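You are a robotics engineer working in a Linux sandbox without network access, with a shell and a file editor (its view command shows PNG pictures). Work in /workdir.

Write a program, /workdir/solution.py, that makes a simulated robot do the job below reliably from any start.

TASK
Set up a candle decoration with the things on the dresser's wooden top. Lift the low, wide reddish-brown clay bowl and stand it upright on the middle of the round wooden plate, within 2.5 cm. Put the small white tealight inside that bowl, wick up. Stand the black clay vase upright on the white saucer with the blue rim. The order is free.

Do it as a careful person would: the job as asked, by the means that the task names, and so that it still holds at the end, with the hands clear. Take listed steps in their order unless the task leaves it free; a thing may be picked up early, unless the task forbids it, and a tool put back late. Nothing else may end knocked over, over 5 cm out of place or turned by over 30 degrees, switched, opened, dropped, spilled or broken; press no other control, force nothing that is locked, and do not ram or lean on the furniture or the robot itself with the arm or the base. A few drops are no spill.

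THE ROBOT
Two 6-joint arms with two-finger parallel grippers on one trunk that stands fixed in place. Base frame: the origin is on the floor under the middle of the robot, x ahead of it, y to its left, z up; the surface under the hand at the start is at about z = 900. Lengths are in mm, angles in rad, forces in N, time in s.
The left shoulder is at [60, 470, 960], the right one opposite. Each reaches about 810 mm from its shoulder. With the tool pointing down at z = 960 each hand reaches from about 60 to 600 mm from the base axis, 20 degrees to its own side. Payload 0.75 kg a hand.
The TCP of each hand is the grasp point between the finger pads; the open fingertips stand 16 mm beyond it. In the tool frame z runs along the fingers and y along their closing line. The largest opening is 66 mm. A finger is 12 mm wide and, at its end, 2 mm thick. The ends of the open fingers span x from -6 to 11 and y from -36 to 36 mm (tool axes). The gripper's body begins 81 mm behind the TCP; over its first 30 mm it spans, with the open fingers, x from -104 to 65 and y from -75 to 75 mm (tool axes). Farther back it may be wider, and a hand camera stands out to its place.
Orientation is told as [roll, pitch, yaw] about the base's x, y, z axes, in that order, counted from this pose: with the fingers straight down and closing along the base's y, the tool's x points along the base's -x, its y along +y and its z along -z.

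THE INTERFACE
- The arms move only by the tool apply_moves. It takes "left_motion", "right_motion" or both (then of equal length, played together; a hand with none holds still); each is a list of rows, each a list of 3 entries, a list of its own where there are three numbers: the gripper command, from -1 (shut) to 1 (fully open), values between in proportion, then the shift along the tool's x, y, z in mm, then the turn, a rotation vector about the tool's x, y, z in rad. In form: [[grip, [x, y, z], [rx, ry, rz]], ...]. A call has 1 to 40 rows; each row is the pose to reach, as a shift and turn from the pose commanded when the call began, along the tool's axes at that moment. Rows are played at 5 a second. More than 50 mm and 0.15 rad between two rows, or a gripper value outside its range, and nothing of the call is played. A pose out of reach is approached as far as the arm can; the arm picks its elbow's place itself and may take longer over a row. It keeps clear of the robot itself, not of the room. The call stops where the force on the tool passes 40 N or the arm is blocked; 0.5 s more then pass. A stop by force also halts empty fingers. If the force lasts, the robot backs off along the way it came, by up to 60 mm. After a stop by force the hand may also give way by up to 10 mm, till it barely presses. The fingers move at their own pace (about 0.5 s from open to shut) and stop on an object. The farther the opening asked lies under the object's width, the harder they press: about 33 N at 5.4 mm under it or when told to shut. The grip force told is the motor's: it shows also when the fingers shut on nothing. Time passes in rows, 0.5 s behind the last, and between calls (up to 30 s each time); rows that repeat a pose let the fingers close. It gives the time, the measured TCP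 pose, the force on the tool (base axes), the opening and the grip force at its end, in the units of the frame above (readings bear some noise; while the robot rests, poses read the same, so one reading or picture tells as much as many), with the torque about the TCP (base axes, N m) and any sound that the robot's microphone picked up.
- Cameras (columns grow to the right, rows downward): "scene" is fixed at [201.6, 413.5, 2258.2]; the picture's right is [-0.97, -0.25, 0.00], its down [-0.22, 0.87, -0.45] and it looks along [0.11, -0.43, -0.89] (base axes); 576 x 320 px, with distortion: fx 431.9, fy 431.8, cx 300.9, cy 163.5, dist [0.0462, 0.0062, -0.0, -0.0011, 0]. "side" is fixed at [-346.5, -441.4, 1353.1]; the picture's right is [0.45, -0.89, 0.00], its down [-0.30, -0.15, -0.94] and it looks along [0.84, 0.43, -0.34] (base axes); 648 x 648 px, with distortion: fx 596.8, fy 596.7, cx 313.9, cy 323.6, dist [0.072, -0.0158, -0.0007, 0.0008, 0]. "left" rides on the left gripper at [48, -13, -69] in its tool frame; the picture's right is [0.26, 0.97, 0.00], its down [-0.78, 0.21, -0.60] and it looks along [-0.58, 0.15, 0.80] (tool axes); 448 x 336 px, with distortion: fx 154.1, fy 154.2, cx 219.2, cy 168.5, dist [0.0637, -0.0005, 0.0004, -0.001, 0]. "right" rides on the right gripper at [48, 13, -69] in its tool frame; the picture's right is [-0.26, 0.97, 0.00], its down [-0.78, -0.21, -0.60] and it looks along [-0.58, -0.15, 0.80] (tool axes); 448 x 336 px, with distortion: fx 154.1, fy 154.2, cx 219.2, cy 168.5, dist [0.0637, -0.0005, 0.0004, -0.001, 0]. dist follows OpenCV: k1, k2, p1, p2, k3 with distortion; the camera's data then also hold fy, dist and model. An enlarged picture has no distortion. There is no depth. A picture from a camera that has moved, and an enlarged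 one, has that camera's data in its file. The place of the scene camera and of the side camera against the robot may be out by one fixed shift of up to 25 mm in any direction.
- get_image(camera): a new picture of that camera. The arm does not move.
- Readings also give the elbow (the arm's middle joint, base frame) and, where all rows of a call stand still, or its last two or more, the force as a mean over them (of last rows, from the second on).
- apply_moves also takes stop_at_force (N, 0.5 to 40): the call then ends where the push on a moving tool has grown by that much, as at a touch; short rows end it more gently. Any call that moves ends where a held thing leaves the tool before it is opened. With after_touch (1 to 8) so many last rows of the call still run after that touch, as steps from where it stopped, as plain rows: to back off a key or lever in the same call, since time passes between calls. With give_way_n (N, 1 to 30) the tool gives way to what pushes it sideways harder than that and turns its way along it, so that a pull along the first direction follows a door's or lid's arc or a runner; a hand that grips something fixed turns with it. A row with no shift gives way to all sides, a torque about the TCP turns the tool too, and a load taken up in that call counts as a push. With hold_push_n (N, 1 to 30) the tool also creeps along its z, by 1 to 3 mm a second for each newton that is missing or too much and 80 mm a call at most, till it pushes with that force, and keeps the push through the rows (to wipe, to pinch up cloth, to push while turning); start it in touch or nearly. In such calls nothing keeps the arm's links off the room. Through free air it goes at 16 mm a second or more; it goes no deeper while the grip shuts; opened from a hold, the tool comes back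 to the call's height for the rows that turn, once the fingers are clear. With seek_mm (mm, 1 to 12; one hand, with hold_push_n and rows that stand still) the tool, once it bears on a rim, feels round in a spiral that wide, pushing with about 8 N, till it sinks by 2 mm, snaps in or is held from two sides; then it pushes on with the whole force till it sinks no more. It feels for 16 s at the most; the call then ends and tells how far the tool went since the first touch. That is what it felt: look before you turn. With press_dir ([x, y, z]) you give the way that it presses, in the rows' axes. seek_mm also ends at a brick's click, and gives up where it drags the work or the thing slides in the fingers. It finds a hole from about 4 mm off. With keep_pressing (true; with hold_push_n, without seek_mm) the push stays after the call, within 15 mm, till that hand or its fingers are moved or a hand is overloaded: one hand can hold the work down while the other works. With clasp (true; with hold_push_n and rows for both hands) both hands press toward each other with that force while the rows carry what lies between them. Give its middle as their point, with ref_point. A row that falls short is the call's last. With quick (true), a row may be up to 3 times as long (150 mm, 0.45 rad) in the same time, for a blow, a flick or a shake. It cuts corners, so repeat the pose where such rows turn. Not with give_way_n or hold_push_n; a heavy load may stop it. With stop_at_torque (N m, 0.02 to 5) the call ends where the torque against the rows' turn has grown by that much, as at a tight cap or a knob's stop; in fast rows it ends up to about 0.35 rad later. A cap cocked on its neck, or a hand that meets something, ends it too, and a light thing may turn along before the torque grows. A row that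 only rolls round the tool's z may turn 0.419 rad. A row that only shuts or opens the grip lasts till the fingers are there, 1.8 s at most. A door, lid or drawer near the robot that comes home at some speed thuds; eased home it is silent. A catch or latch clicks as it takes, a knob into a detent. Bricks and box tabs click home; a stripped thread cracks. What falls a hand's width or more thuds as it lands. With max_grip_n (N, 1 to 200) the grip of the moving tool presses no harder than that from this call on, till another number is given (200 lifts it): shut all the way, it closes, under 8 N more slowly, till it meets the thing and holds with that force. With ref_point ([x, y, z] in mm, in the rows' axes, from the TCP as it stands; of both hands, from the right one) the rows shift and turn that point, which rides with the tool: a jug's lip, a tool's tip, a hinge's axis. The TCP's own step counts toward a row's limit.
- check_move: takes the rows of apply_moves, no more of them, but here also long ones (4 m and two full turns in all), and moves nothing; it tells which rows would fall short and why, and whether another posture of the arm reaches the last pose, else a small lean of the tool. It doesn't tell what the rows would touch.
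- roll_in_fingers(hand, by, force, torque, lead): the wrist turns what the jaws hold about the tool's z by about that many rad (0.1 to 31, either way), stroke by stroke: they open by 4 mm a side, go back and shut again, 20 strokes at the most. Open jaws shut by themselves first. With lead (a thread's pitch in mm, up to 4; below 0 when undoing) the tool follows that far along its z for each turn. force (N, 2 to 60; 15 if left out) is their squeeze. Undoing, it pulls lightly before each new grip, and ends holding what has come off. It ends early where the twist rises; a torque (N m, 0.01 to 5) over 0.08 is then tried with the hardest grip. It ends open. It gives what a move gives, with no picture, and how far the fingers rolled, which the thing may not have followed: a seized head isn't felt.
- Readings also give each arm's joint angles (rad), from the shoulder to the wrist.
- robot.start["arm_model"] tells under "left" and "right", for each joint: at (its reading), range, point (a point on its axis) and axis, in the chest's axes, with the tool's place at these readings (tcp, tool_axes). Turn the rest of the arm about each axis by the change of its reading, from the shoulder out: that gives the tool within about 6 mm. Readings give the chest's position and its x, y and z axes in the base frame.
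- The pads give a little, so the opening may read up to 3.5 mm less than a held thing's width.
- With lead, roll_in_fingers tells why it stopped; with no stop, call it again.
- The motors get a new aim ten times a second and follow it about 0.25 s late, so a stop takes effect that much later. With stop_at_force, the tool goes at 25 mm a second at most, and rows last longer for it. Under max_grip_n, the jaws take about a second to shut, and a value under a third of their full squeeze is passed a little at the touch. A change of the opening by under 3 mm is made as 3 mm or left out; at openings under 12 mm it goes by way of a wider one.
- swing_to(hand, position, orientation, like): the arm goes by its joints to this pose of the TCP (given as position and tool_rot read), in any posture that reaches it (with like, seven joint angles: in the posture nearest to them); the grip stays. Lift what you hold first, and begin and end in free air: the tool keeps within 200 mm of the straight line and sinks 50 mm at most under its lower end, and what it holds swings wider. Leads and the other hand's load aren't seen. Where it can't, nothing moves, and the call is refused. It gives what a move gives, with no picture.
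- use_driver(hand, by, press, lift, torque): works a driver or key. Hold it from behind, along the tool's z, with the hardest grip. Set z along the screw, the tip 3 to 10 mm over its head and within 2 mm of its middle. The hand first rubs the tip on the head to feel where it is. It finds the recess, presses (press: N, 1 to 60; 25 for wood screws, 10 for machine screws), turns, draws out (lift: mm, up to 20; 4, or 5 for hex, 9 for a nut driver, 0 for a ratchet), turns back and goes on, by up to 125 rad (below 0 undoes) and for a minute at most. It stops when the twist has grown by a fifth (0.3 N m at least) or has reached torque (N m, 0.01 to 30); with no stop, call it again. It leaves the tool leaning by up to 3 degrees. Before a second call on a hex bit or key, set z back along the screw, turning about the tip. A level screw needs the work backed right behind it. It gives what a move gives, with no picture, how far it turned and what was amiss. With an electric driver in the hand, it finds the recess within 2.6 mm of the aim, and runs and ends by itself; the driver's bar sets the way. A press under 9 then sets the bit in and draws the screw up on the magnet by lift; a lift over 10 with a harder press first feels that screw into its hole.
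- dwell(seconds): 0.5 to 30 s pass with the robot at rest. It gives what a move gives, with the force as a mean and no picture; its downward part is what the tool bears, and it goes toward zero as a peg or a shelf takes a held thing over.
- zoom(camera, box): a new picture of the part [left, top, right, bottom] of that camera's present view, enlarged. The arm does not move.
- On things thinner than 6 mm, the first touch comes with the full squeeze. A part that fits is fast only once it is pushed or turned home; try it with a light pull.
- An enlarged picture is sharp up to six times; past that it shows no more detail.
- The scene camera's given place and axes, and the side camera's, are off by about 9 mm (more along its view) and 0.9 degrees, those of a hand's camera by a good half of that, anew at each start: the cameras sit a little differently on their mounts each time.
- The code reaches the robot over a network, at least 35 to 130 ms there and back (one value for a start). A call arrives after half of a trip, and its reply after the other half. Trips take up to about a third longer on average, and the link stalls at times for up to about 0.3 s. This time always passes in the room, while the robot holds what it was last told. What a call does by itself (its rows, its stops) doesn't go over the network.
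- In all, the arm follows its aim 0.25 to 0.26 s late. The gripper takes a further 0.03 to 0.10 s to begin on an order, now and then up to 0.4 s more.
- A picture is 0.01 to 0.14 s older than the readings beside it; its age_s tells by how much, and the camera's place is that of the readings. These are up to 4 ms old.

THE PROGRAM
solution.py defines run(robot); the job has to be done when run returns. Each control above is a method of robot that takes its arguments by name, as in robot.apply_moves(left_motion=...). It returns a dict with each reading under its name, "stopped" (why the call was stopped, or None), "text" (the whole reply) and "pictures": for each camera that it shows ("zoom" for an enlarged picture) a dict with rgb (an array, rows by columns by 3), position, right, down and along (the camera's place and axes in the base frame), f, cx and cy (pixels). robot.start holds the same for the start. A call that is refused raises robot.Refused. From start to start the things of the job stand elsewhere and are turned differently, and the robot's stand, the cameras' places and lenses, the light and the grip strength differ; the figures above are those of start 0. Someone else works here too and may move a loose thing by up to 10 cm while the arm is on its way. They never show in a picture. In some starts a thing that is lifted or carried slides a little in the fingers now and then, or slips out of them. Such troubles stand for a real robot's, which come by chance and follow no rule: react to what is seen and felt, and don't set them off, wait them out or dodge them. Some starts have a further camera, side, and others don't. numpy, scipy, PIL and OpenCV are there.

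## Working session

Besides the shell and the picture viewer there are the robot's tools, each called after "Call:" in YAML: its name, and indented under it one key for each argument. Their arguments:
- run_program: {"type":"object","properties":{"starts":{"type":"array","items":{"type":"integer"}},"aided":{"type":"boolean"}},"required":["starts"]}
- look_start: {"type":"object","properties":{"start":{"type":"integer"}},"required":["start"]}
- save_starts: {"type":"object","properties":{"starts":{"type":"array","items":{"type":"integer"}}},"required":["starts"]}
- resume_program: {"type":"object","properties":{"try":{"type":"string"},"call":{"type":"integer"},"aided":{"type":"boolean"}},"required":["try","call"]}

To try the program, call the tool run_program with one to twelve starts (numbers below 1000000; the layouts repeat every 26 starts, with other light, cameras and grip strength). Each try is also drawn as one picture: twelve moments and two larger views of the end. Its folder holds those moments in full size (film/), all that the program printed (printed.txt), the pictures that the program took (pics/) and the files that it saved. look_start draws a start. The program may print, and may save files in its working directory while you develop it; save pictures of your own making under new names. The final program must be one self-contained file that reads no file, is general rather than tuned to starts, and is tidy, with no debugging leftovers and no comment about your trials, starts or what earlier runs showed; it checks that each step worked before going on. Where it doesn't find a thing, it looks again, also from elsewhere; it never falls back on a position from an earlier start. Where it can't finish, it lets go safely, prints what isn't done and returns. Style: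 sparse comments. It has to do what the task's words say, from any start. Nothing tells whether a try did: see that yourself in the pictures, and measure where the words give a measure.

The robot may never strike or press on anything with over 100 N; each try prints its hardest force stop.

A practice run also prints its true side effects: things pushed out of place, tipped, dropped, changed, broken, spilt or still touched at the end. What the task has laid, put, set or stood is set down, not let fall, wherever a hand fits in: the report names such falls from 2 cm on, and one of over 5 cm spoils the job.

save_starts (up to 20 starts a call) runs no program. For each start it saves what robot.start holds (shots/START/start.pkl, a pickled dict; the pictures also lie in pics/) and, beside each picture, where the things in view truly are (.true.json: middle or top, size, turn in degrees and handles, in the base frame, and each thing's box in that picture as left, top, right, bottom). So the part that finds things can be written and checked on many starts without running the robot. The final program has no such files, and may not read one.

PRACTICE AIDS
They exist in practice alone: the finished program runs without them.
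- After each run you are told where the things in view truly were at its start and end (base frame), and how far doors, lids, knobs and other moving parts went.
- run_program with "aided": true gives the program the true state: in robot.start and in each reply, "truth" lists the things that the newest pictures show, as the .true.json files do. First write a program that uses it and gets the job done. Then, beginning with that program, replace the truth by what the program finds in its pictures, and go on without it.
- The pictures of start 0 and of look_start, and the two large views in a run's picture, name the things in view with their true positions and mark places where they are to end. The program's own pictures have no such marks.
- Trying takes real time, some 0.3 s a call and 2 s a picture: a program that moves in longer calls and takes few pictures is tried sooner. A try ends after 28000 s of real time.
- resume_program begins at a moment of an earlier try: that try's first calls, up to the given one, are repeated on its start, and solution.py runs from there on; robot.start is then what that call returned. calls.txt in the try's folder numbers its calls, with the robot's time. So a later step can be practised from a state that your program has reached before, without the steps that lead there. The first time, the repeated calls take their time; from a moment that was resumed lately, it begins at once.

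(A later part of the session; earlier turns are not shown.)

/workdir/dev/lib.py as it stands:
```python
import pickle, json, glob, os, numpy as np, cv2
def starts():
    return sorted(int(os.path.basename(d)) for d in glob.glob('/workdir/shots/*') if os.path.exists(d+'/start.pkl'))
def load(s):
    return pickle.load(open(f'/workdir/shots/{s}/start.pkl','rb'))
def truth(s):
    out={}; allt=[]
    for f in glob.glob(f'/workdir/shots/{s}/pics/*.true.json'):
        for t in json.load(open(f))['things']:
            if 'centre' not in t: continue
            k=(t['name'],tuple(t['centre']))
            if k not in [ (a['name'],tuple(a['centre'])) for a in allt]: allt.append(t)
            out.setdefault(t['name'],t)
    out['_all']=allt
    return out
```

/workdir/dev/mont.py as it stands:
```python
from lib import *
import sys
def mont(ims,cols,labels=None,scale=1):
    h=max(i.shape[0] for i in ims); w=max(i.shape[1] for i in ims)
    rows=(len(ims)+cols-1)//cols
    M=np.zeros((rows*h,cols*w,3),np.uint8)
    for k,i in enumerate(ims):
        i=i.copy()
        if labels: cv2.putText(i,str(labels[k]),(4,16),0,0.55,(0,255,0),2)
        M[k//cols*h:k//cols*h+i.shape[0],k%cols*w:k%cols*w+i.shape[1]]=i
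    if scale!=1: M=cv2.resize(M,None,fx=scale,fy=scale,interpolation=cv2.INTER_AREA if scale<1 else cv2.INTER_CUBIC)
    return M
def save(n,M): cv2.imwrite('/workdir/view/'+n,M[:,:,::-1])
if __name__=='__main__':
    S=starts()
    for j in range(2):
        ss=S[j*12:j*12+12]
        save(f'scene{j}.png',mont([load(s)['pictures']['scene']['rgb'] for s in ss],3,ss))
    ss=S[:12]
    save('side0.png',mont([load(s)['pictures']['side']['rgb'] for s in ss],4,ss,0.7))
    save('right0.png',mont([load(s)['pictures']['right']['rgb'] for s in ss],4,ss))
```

View /workdir/view/scene0.png

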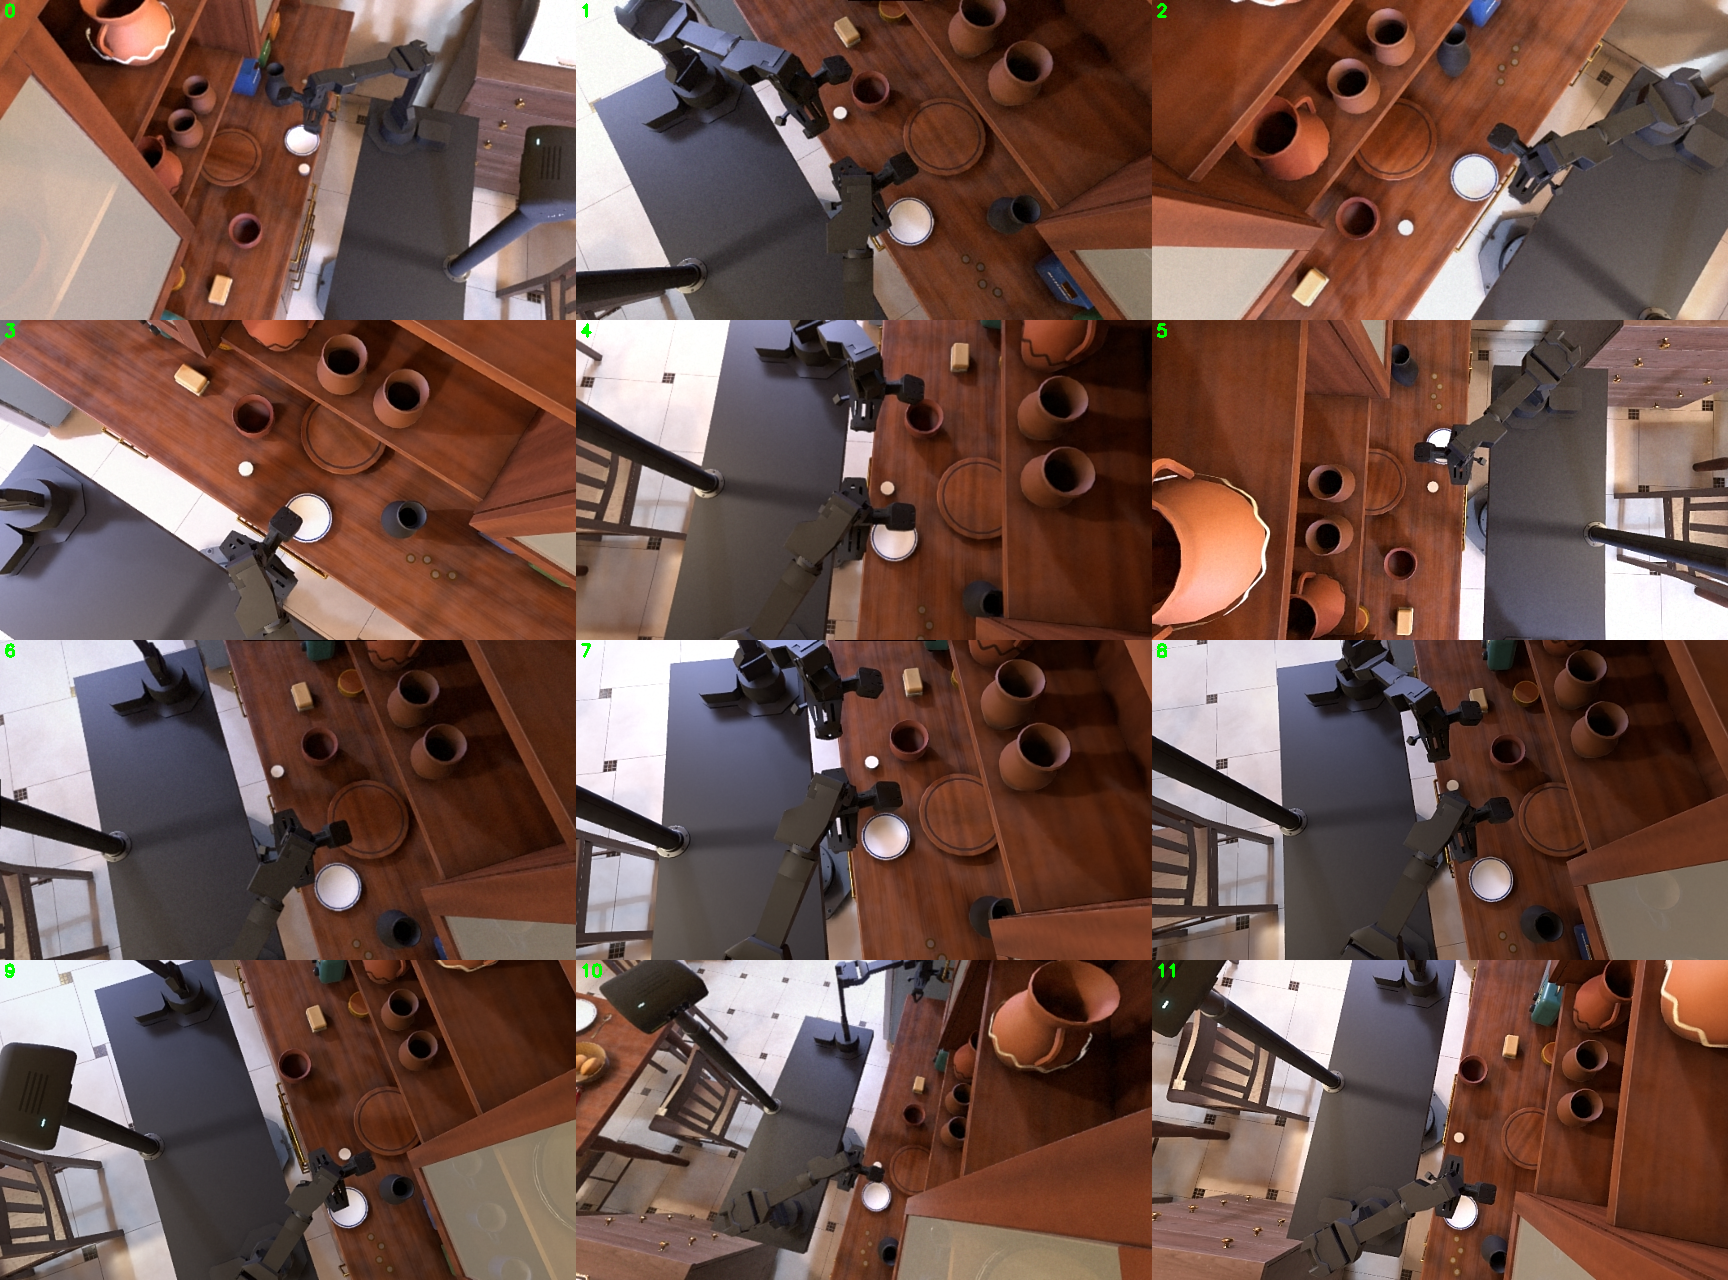

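View /workdir/view/side0.png

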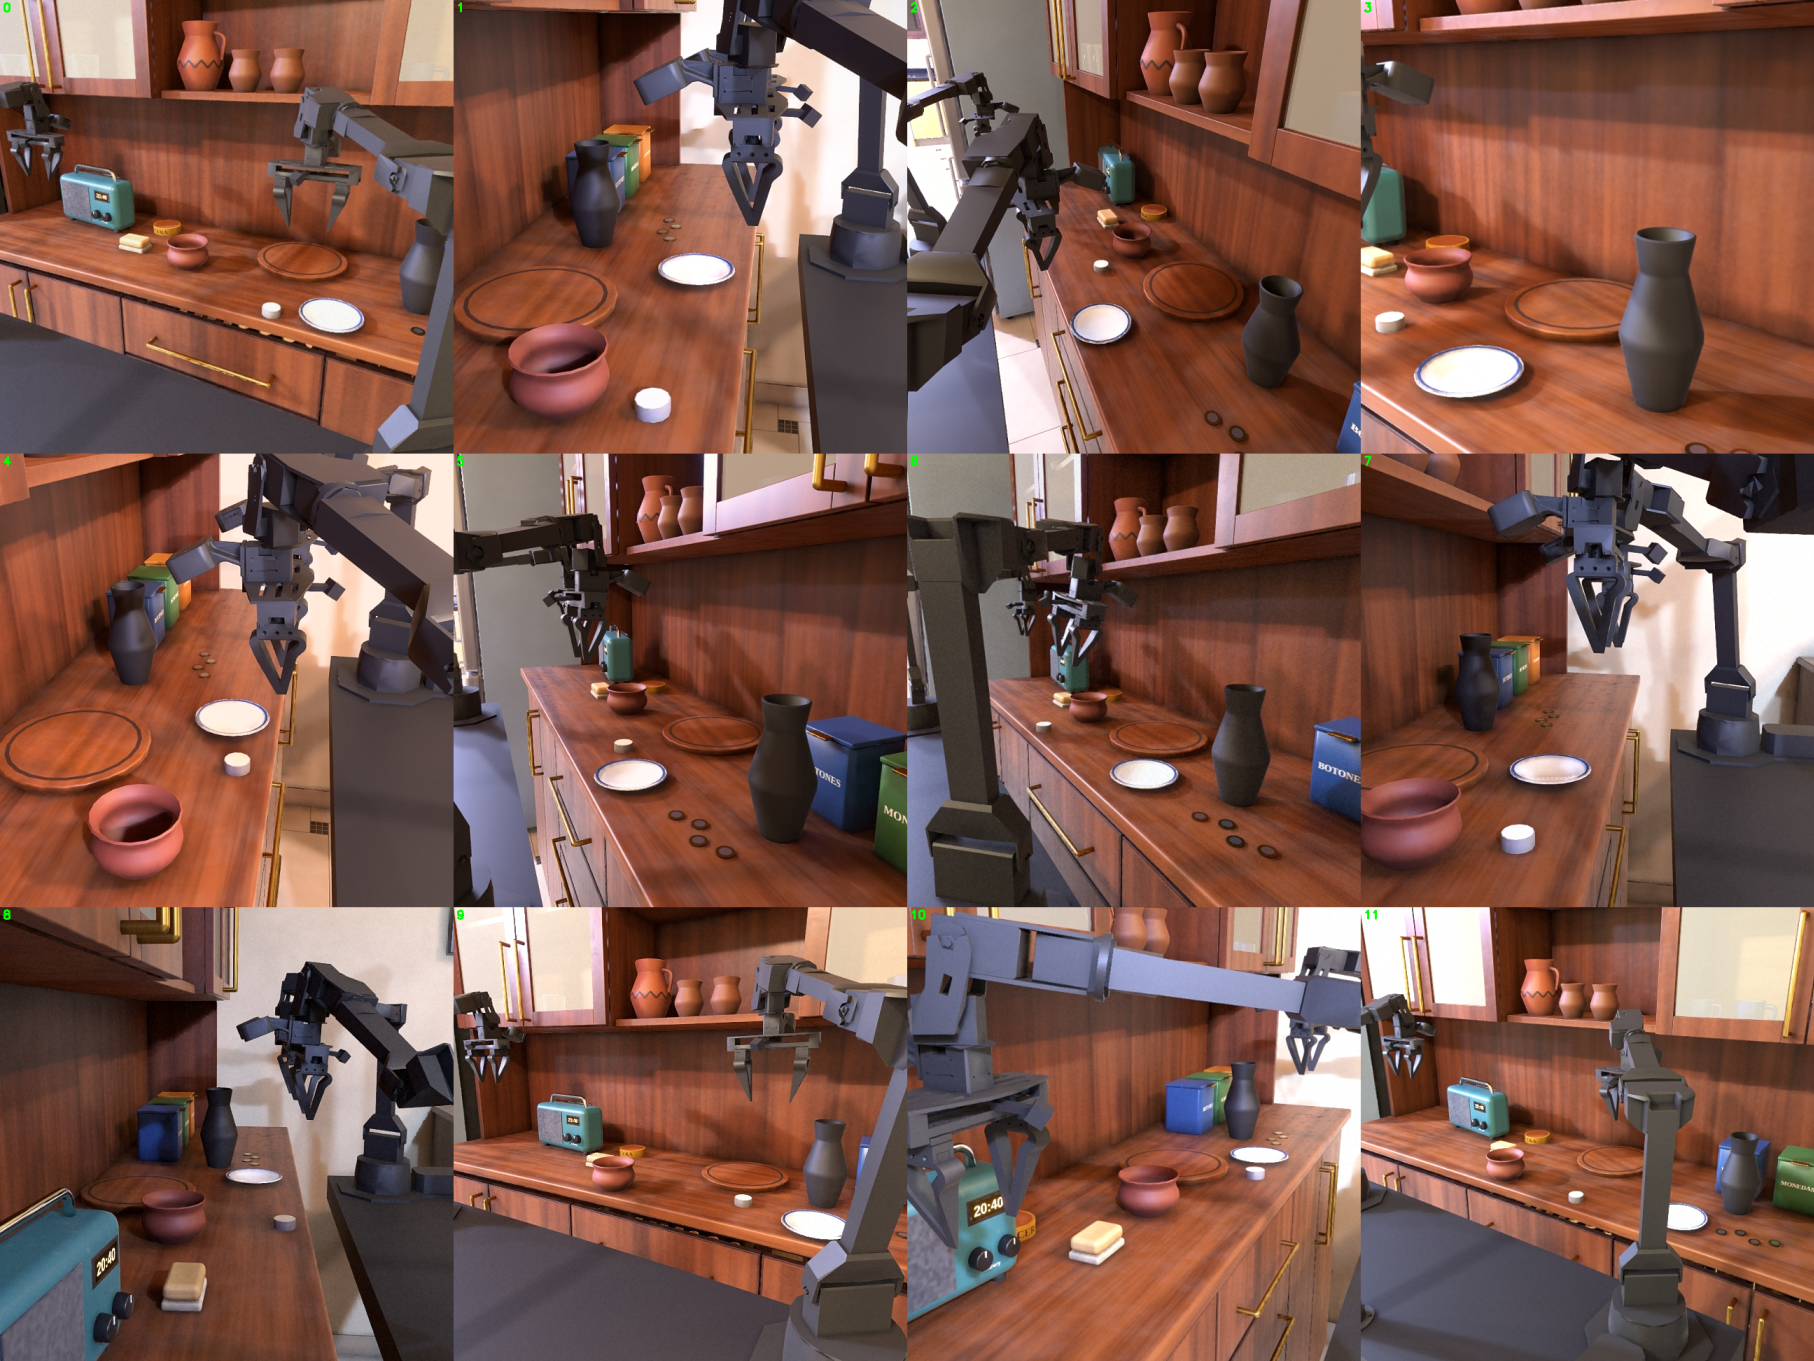

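View /workdir/view/right0.png

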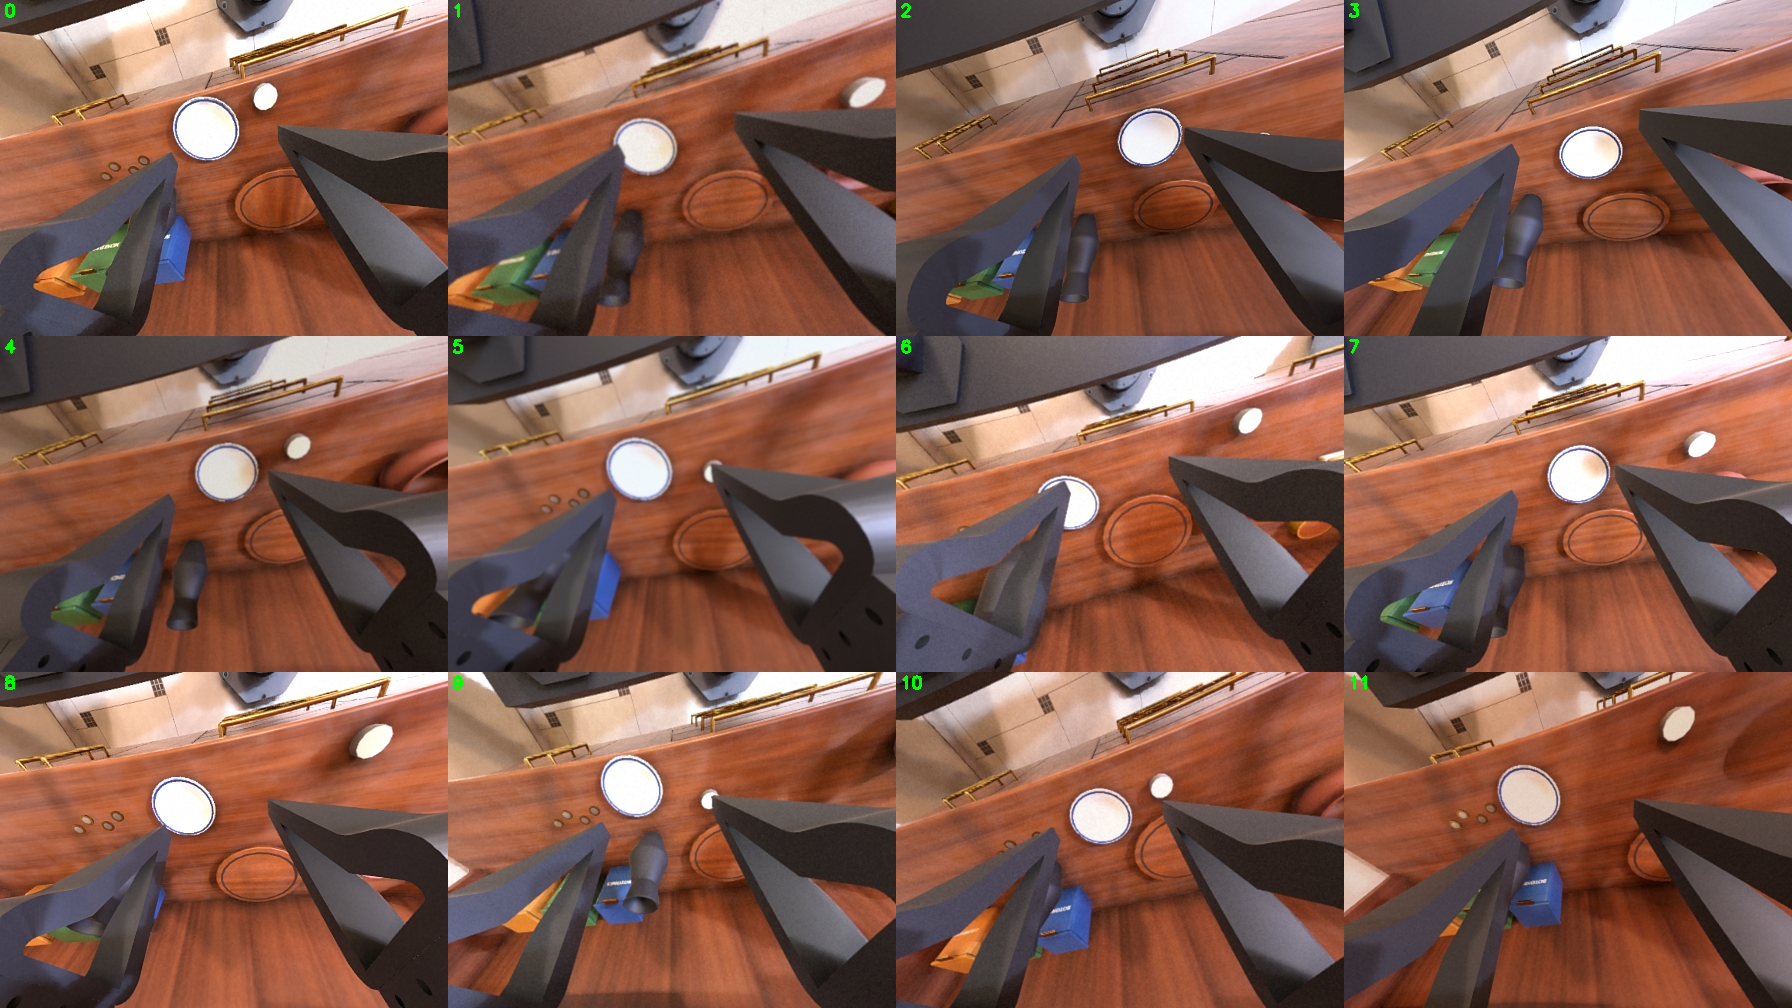

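```bash
cd /workdir; cat > solution.py <<'E'
import numpy as np, pickle, time
def run(robot):
    log=[]
    def rec(tag,r):
        log.append((tag,r)); 
        print('==',tag, {k:(p['rgb'].shape,p['f'],p['cx'],p['cy'],p.get('age_s')) for k,p in r.get('pictures',{}).items()}, r.get('time'))
        return r
    s=robot.start
    print(s.keys()); print([m for m in dir(robot) if not m.startswith('_')])
    r=rec('z_vase',robot.zoom(camera='side',box=[120,180,290,370]))
    print(r['text']); print(r.keys()); print({k:v for k,v in r['pictures']['zoom'].items() if k!='rgb'})
    rec('z_bowl',robot.zoom(camera='side',box=[60,440,240,610]))
    rec('z_grip',robot.zoom(camera='side',box=[250,0,580,330]))
    rec('z_tea',robot.zoom(camera='side',box=[230,525,338,633]))
    rec('z_saucer',robot.zoom(camera='side',box=[280,320,410,450]))
    rec('z_plate',robot.zoom(camera='side',box=[0,320,240,560]))
    rec('z_right',robot.zoom(camera='right',box=[0,0,448,336]))
    rec('z_right2',robot.zoom(camera='right',box=[112,60,336,228]))
    rec('z_scene',robot.zoom(camera='scene',box=[230,50,470,260]))
    r=rec('img',robot.get_image(camera='right')); print(r['text'])
    r=rec('mv',robot.apply_moves(right_motion=[[1,[0,0,20],[0,0,0]],[1,[0,0,40],[0,0,0]]])); print(r['text']); print(r.keys())
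    r=rec('dw',robot.dwell(seconds=1)); print(r['text'])
    r=robot.check_move(right_motion=[[1,[-700,0,20],[0,0,0]]]); print(r)
    r=rec('mv',robot.apply_moves(right_motion=[[-1,[0,0,0],[0,0,0]]])); print(r['text'])
    rec('z_right3',robot.zoom(camera='right',box=[112,60,336,228]))
    rec('z_grip',robot.zoom(camera='side',box=[250,20,580,350]))
    pickle.dump(log,open('log.pkl','wb'))
E
```

```text
(no output)
```

Call:
run_program:
  starts: [1]
  aided: true

```text
start 1: the program ran to its end; ended at 6 s after 16 calls; force stops 0; side effects: none; picture: runs/003_start1/film.png
truly, at the start (base frame, mm): clay bowl middle [458.0, 158.0, 934.0], turned 70.0 degrees; wooden plate middle [567.0, -50.0, 908.0], turned -90.0 degrees; tealight middle [357.0, 160.0, 908.0], turned 14.0 degrees; clay bowl top [458.0, 158.0, 905.0], turned 70.0 degrees; black clay vase middle [557.0, -310.0, 993.0], turned -90.0 degrees; saucer middle [357.0, -195.0, 908.0], turned 165.0 degrees; coin middle [427.0, -350.0, 901.0], turned -90.0 degrees; spare mate gourd middle [548.0, -118.0, 1363.0], turned -90.0 degrees; spare mate gourd middle [545.0, -17.0, 1363.0], turned -89.0 degrees; coin middle [447.0, -385.0, 901.0], turned -90.0 degrees; clay jug middle [564.0, 105.0, 1394.0], turned -90.0 degrees; coin middle [427.0, -420.0, 901.0], turned -90.0 degrees; felt polishing block middle [507.0, 370.0, 917.0], turned -90.0 degrees; dresser top drawer middle [447.0, -60.0, 747.0], slid to 0.0 (shut 0.0, open 310.0); coin middle [447.0, -455.0, 901.0], turned -90.0 degrees; coffee cup middle [552.0, -390.0, 1345.0], turned -90.0 degrees
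truly, at the end (base frame, mm): clay bowl middle [458.0, 158.0, 934.0], turned 70.0 degrees; wooden plate middle [567.0, -50.0, 908.0], turned -90.0 degrees; tealight middle [357.0, 160.0, 908.0], turned 14.0 degrees; clay bowl top [458.0, 158.0, 905.0], turned 70.0 degrees; black clay vase middle [557.0, -310.0, 993.0], turned -90.0 degrees; saucer middle [357.0, -195.0, 908.0], turned 165.0 degrees; coin middle [427.0, -350.0, 901.0], turned -90.0 degrees; coin middle [447.0, -385.0, 901.0], turned -90.0 degrees; dresser top drawer middle [447.0, -60.0, 747.0], slid to 0.0 (shut 0.0, open 310.0); coin middle [427.0, -420.0, 901.0], turned -90.0 degrees; spare mate gourd middle [545.0, -17.0, 1363.0], turned -89.0 degrees; clay jug middle [564.0, 105.0, 1394.0], turned -90.0 degrees; spare mate gourd middle [548.0, -118.0, 1363.0], turned -90.0 degrees; felt polishing block middle [507.0, 370.0, 917.0], turned -90.0 degrees; coin middle [447.0, -455.0, 901.0], turned -90.0 degrees
truly, parts that move: dresser top drawer slides from 0 (shut) to 310 (open) mm: 0 at the start, 0 to 0 on the way, 0 at the end
t_top_z': [900.0, 1086.0]}, {'name': 'saucer', 'centre': [357.0, -195.0, 908.0], 'size': [124.0, 124.0, 16.0], 'yaw': 165.0, 'tilt': 0, 'foot_top_z': [900.0, 916.0]}, {'name': 'coin', 'centre': [427.0, -350.0, 901.0], 'size': [25.0, 25.0, 2.0], 'yaw': -90.0, 'tilt': 0, 'foot_top_z': [900.0, 902.0]}, {'name': 'coin', 'centre': [447.0, -385.0, 901.0], 'size': [25.0, 25.0, 2.0], 'yaw': -90.0, 'tilt': 0, 'foot_top_z': [900.0, 902.0]}, {'name': 'dresser top drawer', 'centre': [447.0, -60.0, 747.0], 'handles': [[259.0, -60.0, 760.0]], 'moves': 'slides', 'axis': [-1.0, 0.0, 0.0], 'now': 0.0, 'shut_open': [0.0, 310.0]}, {'name': 'coin', 'centre': [427.0, -420.0, 901.0],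 'size': [25.0, 25.0, 2.0], 'yaw': -90.0, 'tilt': 0, 'foot_top_z': [900.0, 902.0]}, {'name': 'spare mate gourd', 'centre': [545.0, -17.0, 1363.0], 'size': [77.0, 66.0, 89.0], 'yaw': -89.0, 'tilt': 0, 'foot_top_z': [1318.0, 1407.0]}, {'name': 'clay jug', 'centre': [564.0, 105.0, 1394.0], 'size': [129.0, 100.0, 151.0], 'yaw': -90.0, 'tilt': 0, 'foot_top_z': [1318.0, 1469.0]}, {'name': 'spare mate gourd', 'centre': [548.0, -118.0, 1363.0], 'size': [77.0, 66.0, 89.0], 'yaw': -90.0, 'tilt': 0, 'foot_top_z': [1318.0, 1407.0]}, {'name': 'felt polishing block', 'centre': [507.0, 370.0, 917.0], 'size': [80.0, 50.0, 34.0], 'yaw': -90.0, 'tilt': 0, 'foot_top_z': [900.0, 934.0]}, {'name': 'coin', 'centre': [447.0, -455.0, 901.0], 'size': [25.0, 25.0, 2.0], 'yaw': -90.0, 'tilt': 0, 'foot_top_z': [900.0, 902.0]}], 'pictures': {}}
== mv {} 5.5
time: 5.5
left_position: [271.6, 104.0, 1118.3]
left_tool_rot: [0.01, 0.006, 0.0]
left_contact_force: [-2.1, 3.5, -2.8]
left_mean force: [-2.32, 3.74, -3.33]
left_ft_torque: [-0.17, -0.07, -0.04]
left_finger_gap: 66.0
left_finger_force: 0.0
left_joint angles: [1.047, 0.271, 0.0, 1.014, 0.0, 1.871, 1.045]
left_elbow: [128.9, 350.9, 1233.0]
right_position: [265.0, -118.4, 1070.8]
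right_tool_rot: [-0.024, 0.011, 0.0]
right_contact_force: [10.2, 17.8, 9.3]
right_mean force: [10.95, 18.31, 8.55]
right_ft_torque: [-0.33, 0.25, 0.06]
right_finger_gap: 0.0
right_finger_force: 25.3
right_joint angles: [1.044, 0.183, 0.0, 1.299, -0.002, 1.686, 1.042]
right_elbow: [117.0, -371.9, 1244.0]
right joints allow a turn about the tool's z of: [1.92, -4.014]
chest position: [0.1, 0.1, 960.0]
chest axes: [[1.0, 0.0, 0.0], [0.0, 1.0, 0.0], [0.0, 0.0, 1.0]]
== z_right3 {'zoom': ((333, 448, 3), 312.1, 214.6, 213.3, 0.106)} None
== z_grip {'zoom': ((648, 648, 3), 1681.2, 126.1, 594.9, 0.084)} None
```

```bash
cd /workdir; ls -R runs/003_start1 | head -70; cat runs/003_start1/calls.txt; cut -c1-400 runs/003_start1/printed.txt | head -120
```

```text
runs/003_start1:
calls.txt
film
film.png
log.pkl
pics
printed.txt
solution.py

runs/003_start1/film:
00_0s.png
01_0s.png
02_0s.png
03_5s.png
04_5s.png
05_5s.png
06_5s.png
07_5s.png
08_5s.png
09_6s.png
10_6s.png
11_6s.png

runs/003_start1/pics:
000_left.json
000_left.png
000_right.json
000_right.png
000_scene.json
000_scene.png
000_side.json
000_side.png
001_zoom.json
001_zoom.png
002_zoom.json
002_zoom.png
003_zoom.json
003_zoom.png
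004_zoom.json
004_zoom.png
005_zoom.json
005_zoom.png
006_zoom.json
006_zoom.png
007_zoom.json
007_zoom.png
008_zoom.json
008_zoom.png
009_zoom.json
009_zoom.png
010_right.json
010_right.png
016_zoom.json
016_zoom.png
017_zoom.json
017_zoom.png
1 0.1 s zoom
2 0.2 s zoom
3 0.4 s zoom
4 0.5 s zoom
5 0.7 s zoom
6 0.8 s zoom
7 1.0 s zoom
8 1.1 s zoom
9 1.2 s zoom
10 1.4 s get_image
11 2.5 s apply_moves
12 4.1 s dwell
13 4.2 s check_move
14 5.5 s apply_moves
15 5.6 s zoom
16 5.8 s zoom
dict_keys(['stopped', 'text', 'time', 'left_position', 'left_tool_rot', 'left_contact_force', 'left_ft_torque', 'left_finger_gap', 'left_finger_force', 'left_joint angles', 'left_elbow', 'right_position', 'right_tool_rot', 'right_contact_force', 'right_ft_torque', 'right_finger_gap', 'right_finger_force', 'right_joint angles', 'right_elbow', 'chest position', 'chest axes', 'truth', 'pictures', 'ar
['Refused', 'start']
== z_vase {'zoom': ((648, 648, 3), 2907.1, 694.8, 489.5, 0.085)} None
3.42 times; it has an f, cx and cy of its own
dict_keys(['stopped', 'text', '3.42 times; it has an f, cx and cy of its own', 'truth', 'pictures'])
{'position': array([ 264.6,  683.8, 1296.7]), 'right': array([-0.986 , -0.1669,  0.    ]), 'down': array([-0.0565,  0.3334, -0.9411]), 'along': array([ 0.1571, -0.9279, -0.3382]), 'f': 2907.1, 'cx': 694.8, 'cy': 489.5, 'age_s': 0.085}
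== z_bowl {'zoom': ((648, 648, 3), 3082.8, 913.8, -400.7, 0.115)} None
== z_grip {'zoom': ((648, 648, 3), 1681.2, 126.1, 633.9, 0.108)} None
== z_tea {'zoom': ((648, 648, 3), 5125.5, 503.3, -1204.8, 0.114)} None
== z_saucer {'zoom': ((648, 648, 3), 4245.9, 169.1, 17.9, 0.107)} None
== z_plate {'zoom': ((648, 648, 3), 2308.7, 846.0, 9.7, 0.103)} None
== z_right {'zoom': ((333, 448, 3), 162.8, 222.5, 166.9, 0.114)} None
== z_right2 {'zoom': ((333, 448, 3), 312.1, 214.6, 213.3, 0.11)} None
== z_scene {'zoom': ((320, 576, 3), 541.0, 213.7, 172.7, 0.091)} None
== img {'right': ((336, 448, 3), 154.1, 219.2, 168.5, 0.089)} None
taken
== mv {} 2.5
time: 2.5
left_position: [271.5, 104.0, 1118.2]
left_tool_rot: [0.012, 0.006, 0.0]
left_contact_force: [-2.5, 4.5, -4.8]
left_ft_torque: [-0.2, -0.13, 0.0]
left_finger_gap: 66.0
left_finger_force: 0.1
left_joint angles: [1.047, 0.271, 0.0, 1.014, 0.0, 1.869, 1.045]
left_elbow: [128.9, 350.9, 1233.0]
right_position: [265.8, -117.1, 1070.7]
right_tool_rot: [-0.029, 0.014, 0.0]
right_contact_force: [10.9, 18.2, 8.1]
right_ft_torque: [-0.28, 0.16, 0.0]
right_finger_gap: 66.0
right_finger_force: 0.1
right_joint angles: [1.044, 0.194, 0.0, 1.285, -0.002, 1.696, 1.042]
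right_elbow: [119.0, -368.8, 1243.1]
right joints allow a turn about the tool's z of: [1.92, -4.014]
chest position: [0.1, 0.1, 960.0]
chest axes: [[1.0, 0.0, 0.0], [0.0, 1.0, 0.0], [0.0, 0.0, 1.0]]
dict_keys(['stopped', 'text', 'time', 'left_position', 'left_tool_rot', 'left_contact_force', 'left_ft_torque', 'left_finger_gap', 'left_finger_force', 'left_joint angles', 'left_elbow', 'right_position', 'right_tool_rot', 'right_contact_force', 'right_ft_torque', 'right_finger_gap', 'right_finger_force', 'right_joint angles', 'right_elbow', "right joints allow a turn about the tool's z of", 'ches
== dw {} 4.1
time: 4.1
left_position: [271.6, 104.0, 1118.3]
left_tool_rot: [0.012, 0.006, 0.0]
left_contact_force: [-2.4, 3.3, -3.1]
left_mean force: [-2.88, 4.36, -4.0]
left_ft_torque: [-0.25, -0.08, 0.02]
left_finger_gap: 66.0
left_finger_force: 0.0
left_joint angles: [1.047, 0.271, 0.0, 1.014, 0.0, 1.869, 1.045]
left_elbow: [128.9, 350.9, 1233.0]
right_position: [265.5, -117.5, 1070.4]
right_tool_rot: [-0.029, 0.014, 0.0]
right_contact_force: [10.0, 17.8, 7.5]
right_mean force: [10.77, 18.09, 8.5]
right_ft_torque: [-0.33, 0.23, 0.04]
right_finger_gap: 66.0
right_finger_force: 0.1
right_joint angles: [1.044, 0.192, 0.0, 1.29, -0.002, 1.693, 1.042]
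right_elbow: [118.1, -370.0, 1243.0]
chest position: [0.1, 0.1, 960.0]
chest axes: [[1.0, 0.0, 0.0], [0.0, 1.0, 0.0], [0.0, 0.0, 1.0]]
{'stopped': None, 'text': 'right hand would fall short: row 1 (row 1: the arm is stretched; short by 523.0 mm and 0.0 rad; no clear posture reaches the last pose from here)', 'right hand would fall short': 'row 1 (row 1: the arm is stretched; short by 523.0 mm and 0.0 rad; no clear posture reaches the last pose from here)', 'truth': [{'name': 'clay bowl', 'centre': [458.0, 158.0, 934.0], 'size': [
== mv {} 5.5
time: 5.5
left_position: [271.6, 104.0, 1118.3]
left_tool_rot: [0.01, 0.006, 0.0]
left_contact_force: [-2.1, 3.5, -2.8]
left_mean force: [-2.32, 3.74, -3.33]
left_ft_torque: [-0.17, -0.07, -0.04]
left_finger_gap: 66.0
left_finger_force: 0.0
left_joint angles: [1.047, 0.271, 0.0, 1.014, 0.0, 1.871, 1.045]
left_elbow: [128.9, 350.9, 1233.0]
right_position: [265.0, -118.4, 1070.8]
right_tool_rot: [-0.024, 0.011, 0.0]
right_contact_force: [10.2, 17.8, 9.3]
right_mean force: [10.95, 18.31, 8.55]
right_ft_torque: [-0.33, 0.25, 0.06]
right_finger_gap: 0.0
right_finger_force: 25.3
right_joint angles: [1.044, 0.183, 0.0, 1.299, -0.002, 1.686, 1.042]
right_elbow: [117.0, -371.9, 1244.0]
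right joints allow a turn about the tool's z of: [1.92, -4.014]
chest position: [0.1, 0.1, 960.0]
chest axes: [[1.0, 0.0, 0.0], [0.0, 1.0, 0.0], [0.0, 0.0, 1.0]]
== z_right3 {'zoom': ((333, 448, 3), 312.1, 214.6, 213.3, 0.106)} None
== z_grip {'zoom': ((648, 648, 3), 1681.2, 126.1, 594.9, 0.084)} None
```

```bash
cd /workdir/dev; cat > m2.py <<'E'
import sys,cv2
from mont import mont,save
out,cols,scale=sys.argv[1],int(sys.argv[2]),float(sys.argv[3])
fs=sys.argv[4:]
save(out,mont([cv2.imread(f)[:,:,::-1] for f in fs],cols,[f.split('/')[-1][:-4] for f in fs],scale))
E
P=../runs/003_start1/pics; python3 m2.py a.png 3 0.9 $P/00[1-6]_zoom.png;  python3 m2.py b.png 2 1.3 $P/007_zoom.png $P/008_zoom.png $P/010_right.png $P/016_zoom.png
```

```text
(no output)
```

View /workdir/view/a.png

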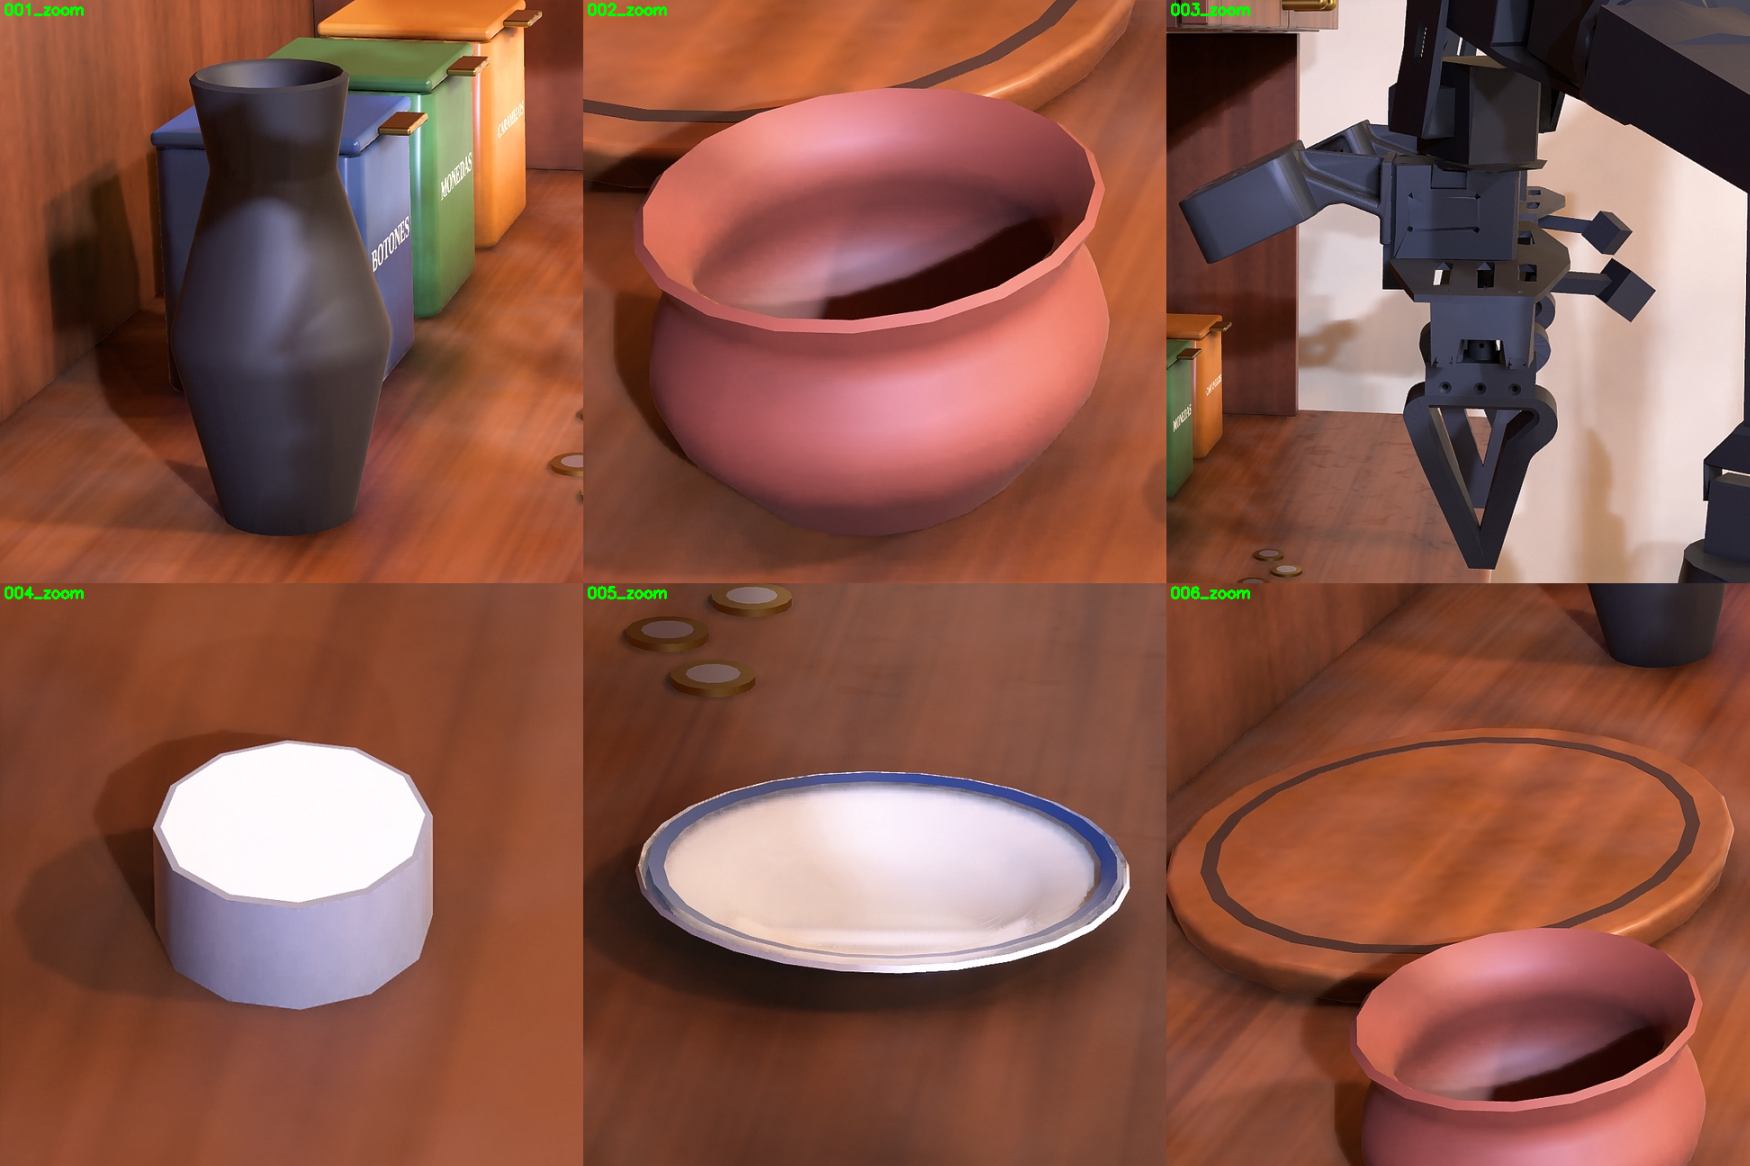

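View /workdir/view/b.png

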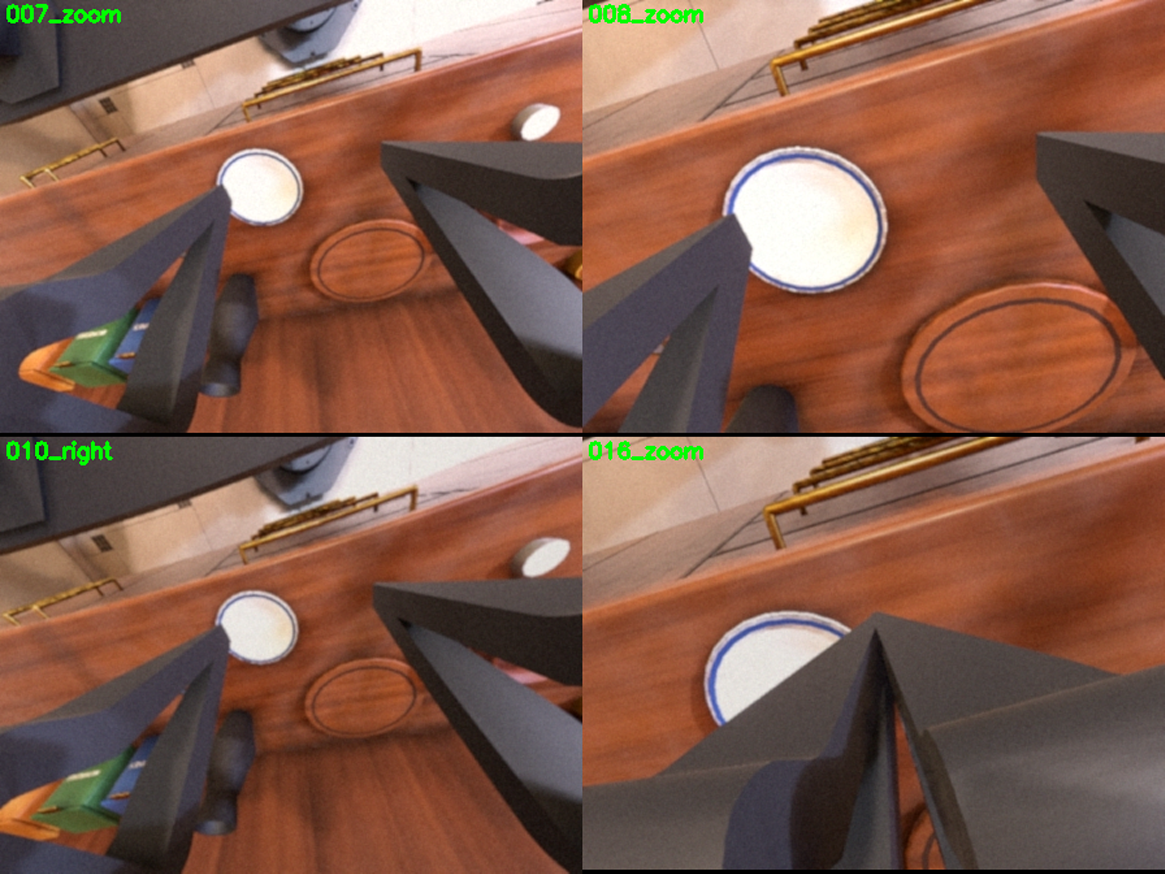

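```bash
cd /workdir/dev; cat >> lib.py <<'E'
from scipy.spatial.transform import Rotation as Rot
R0=np.diag([-1.,1,-1])
def toolR(rpy): return Rot.from_euler('xyz',rpy).as_matrix()@R0
def camR(p): return np.array([p['right'],p['down'],p['along']],float).T
def proj(p,X,R=None,t=None):
    R=camR(p) if R is None else R; t=np.array(p['position']) if t is None else t
    c=(np.asarray(X,float)-t)@R
    x,y=c[...,0]/c[...,2],c[...,1]/c[...,2]
    if 'dist' in p:
        k1,k2,p1,p2,k3=p['dist']; r2=x*x+y*y; g=1+k1*r2+k2*r2**2+k3*r2**3
        x,y=x*g+2*p1*x*y+p2*(r2+2*x*x),y*g+p1*(r2+2*y*y)+2*p2*x*y
    return np.stack([p['f']*x+p['cx'],p.get('fy',p['f'])*y+p['cy']],-1)
def loadpic(f):
    p=json.load(open(f[:-4]+'.json')); p['rgb']=cv2.imread(f)[:,:,::-1].copy(); return p
E
python3 -c "
from lib import *
np.set_printoptions(precision=2,suppress=True,linewidth=200)
for s in starts()[:14]:
    d=load(s); t=truth(s)
    o=[]
    for h in ['left','right']:
        R=toolR(d[h+'_tool_rot']); p=d['pictures'][h]
        o+= [R.T@(p['position']-np.array(d[h+'_position'])), R.T@p['along'],R.T@p['right']]
    print(s,*o,[t[n]['tilt'] for n in ['tealight','clay bowl']],p['cx'],p['cy'],p['dist'])
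"; cat ../shots/3/pics/000_right.true.json | cut -c1-900
```

```text
0 [ 48.08 -11.34 -68.29] [-0.58  0.15  0.8 ] [ 0.25  0.97 -0.  ] [ 47.32  13.51 -69.66] [-0.58 -0.15  0.8 ] [-0.26  0.97 -0.  ] [0, 0] 219.2 168.5 [ 0.06 -0.    0.   -0.    0.  ]
1 [ 48.38 -12.09 -67.16] [-0.58  0.15  0.8 ] [0.26 0.97 0.  ] [ 48.68  13.61 -69.55] [-0.58 -0.15  0.8 ] [-0.26  0.97 -0.  ] [0, 0] 219.2 168.5 [ 0.06 -0.    0.   -0.    0.  ]
2 [ 46.47 -12.34 -68.38] [-0.58  0.16  0.8 ] [ 0.26  0.97 -0.  ] [ 46.87  12.08 -69.51] [-0.58 -0.15  0.8 ] [-0.25  0.97 -0.  ] [0, 0] 219.2 168.5 [ 0.06 -0.    0.   -0.    0.  ]
3 [ 47.19 -13.64 -68.64] [-0.58  0.15  0.8 ] [ 0.26  0.97 -0.  ] [ 47.86  11.77 -69.38] [-0.58 -0.15  0.8 ] [-0.26  0.97 -0.  ] [0, 0] 219.2 168.5 [ 0.06 -0.    0.   -0.    0.  ]
4 [ 48.74 -13.35 -68.51] [-0.58  0.15  0.8 ] [ 0.26  0.97 -0.  ] [ 48.86  12.92 -69.68] [-0.58 -0.15  0.8 ] [-0.26  0.97 -0.  ] [0, 0] 219.2 168.5 [ 0.06 -0.    0.   -0.    0.  ]
5 [ 48.25 -13.37 -68.5 ] [-0.58  0.15  0.8 ] [0.26 0.97 0.  ] [ 48.49  12.17 -69.67] [-0.58 -0.15  0.8 ] [-0.25  0.97 -0.  ] [0, 0] 219.2 168.5 [ 0.06 -0.    0.   -0.    0.  ]
6 [ 46.99 -12.99 -68.68] [-0.58  0.15  0.8 ] [ 0.26  0.97 -0.  ] [ 47.58  11.97 -69.62] [-0.58 -0.15  0.8 ] [-0.26  0.97 -0.  ] [0, 0] 219.2 168.5 [ 0.06 -0.    0.   -0.    0.  ]
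7 [ 48.64 -12.68 -68.51] [-0.58  0.15  0.8 ] [ 0.26  0.97 -0.  ] [ 48.66  12.63 -69.7 ] [-0.58 -0.15  0.8 ] [-0.26  0.97 -0.  ] [0, 0] 219.2 168.5 [ 0.06 -0.    0.   -0.    0.  ]
8 [ 47.25 -11.83 -68.64] [-0.58  0.15  0.8 ] [0.26 0.97 0.  ] [ 47.    13.07 -69.5 ] [-0.58 -0.15  0.8 ] [-0.26  0.97  0.  ] [0, 0] 219.2 168.5 [ 0.06 -0.    0.   -0.    0.  ]
9 [ 48.64 -13.04 -68.66] [-0.58  0.15  0.8 ] [0.26 0.97 0.  ] [ 48.26  12.69 -69.4 ] [-0.58 -0.15  0.8 ] [-0.26  0.97  0.  ] [0, 0] 219.2 168.5 [ 0.06 -0.    0.   -0.    0.  ]
10 [ 46.86 -12.86 -68.48] [-0.58  0.15  0.8 ] [ 0.26  0.97 -0.  ] [ 47.13  11.77 -69.84] [-0.58 -0.15  0.8 ] [-0.25  0.97 -0.  ] [0, 0] 219.2 168.5 [ 0.06 -0.    0.   -0.    0.  ]
11 [ 47.99 -11.62 -68.49] [-0.58  0.15  0.8 ] [0.26 0.97 0.  ] [ 47.4   13.55 -69.44] [-0.58 -0.16  0.8 ] [-0.26  0.97  0.  ] [0, 0] 219.2 168.5 [ 0.06 -0.    0.   -0.    0.  ]
12 [ 46.75 -13.31 -68.27] [-0.58  0.15  0.8 ] [0.26 0.97 0.  ] [ 43.12  11.   -63.81] [-0.58 -0.15  0.8 ] [-0.26  0.97  0.  ] [0, 0] 219.2 168.5 [ 0.06 -0.    0.   -0.    0.  ]
13 [ 47.54 -11.45 -68.29] [-0.58  0.15  0.8 ] [ 0.25  0.97 -0.  ] [ 47.16  13.31 -69.47] [-0.58 -0.15  0.8 ] [-0.26  0.97  0.  ] [0, 0] 219.2 168.5 [ 0.06 -0.    0.   -0.    0.  ]
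{"time_s": 0.0, "things": [{"name": "clay bowl", "centre": [547.0, 120.0, 934.0], "size": [105.0, 91.0, 67.0], "yaw": -90.0, "tilt": 0, "foot_top_z": [900.0, 967.0], "box": [386, 164, 458, 204]}, {"name": "wooden plate", "centre": [649.0, -89.0, 908.0], "size": [228.0, 228.0, 16.0], "yaw": 77.0, "tilt": 0, "foot_top_z": [900.0, 916.0], "box": [238, 190, 327, 242]}, {"name": "tealight", "centre": [428.0, 68.0, 908.0], "size": [38.0, 38.0, 16.0], "yaw": 147.0, "tilt": 0, "foot_top_z": [900.0, 916.0]}, {"name": "clay bowl", "top": [547.0, 120.0, 905.0], "size": [52.0, 52.0], "yaw": -90.0}, {"name": "black clay vase", "centre": [521.0, -318.0, 993.0], "size": [90.0, 78.0, 186.0], "yaw": -158.0, "tilt": 0, "foot_top_z": [900.0, 1086.0], "box": [149, 194, 199, 289]}, {"name": "saucer", "centre": [410.0, -131.0, 908.0], "size": [124.0, 124.0, 16.0], "yaw": 3.0, "tilt": 0, "foot_top_z": [900.0, 
```

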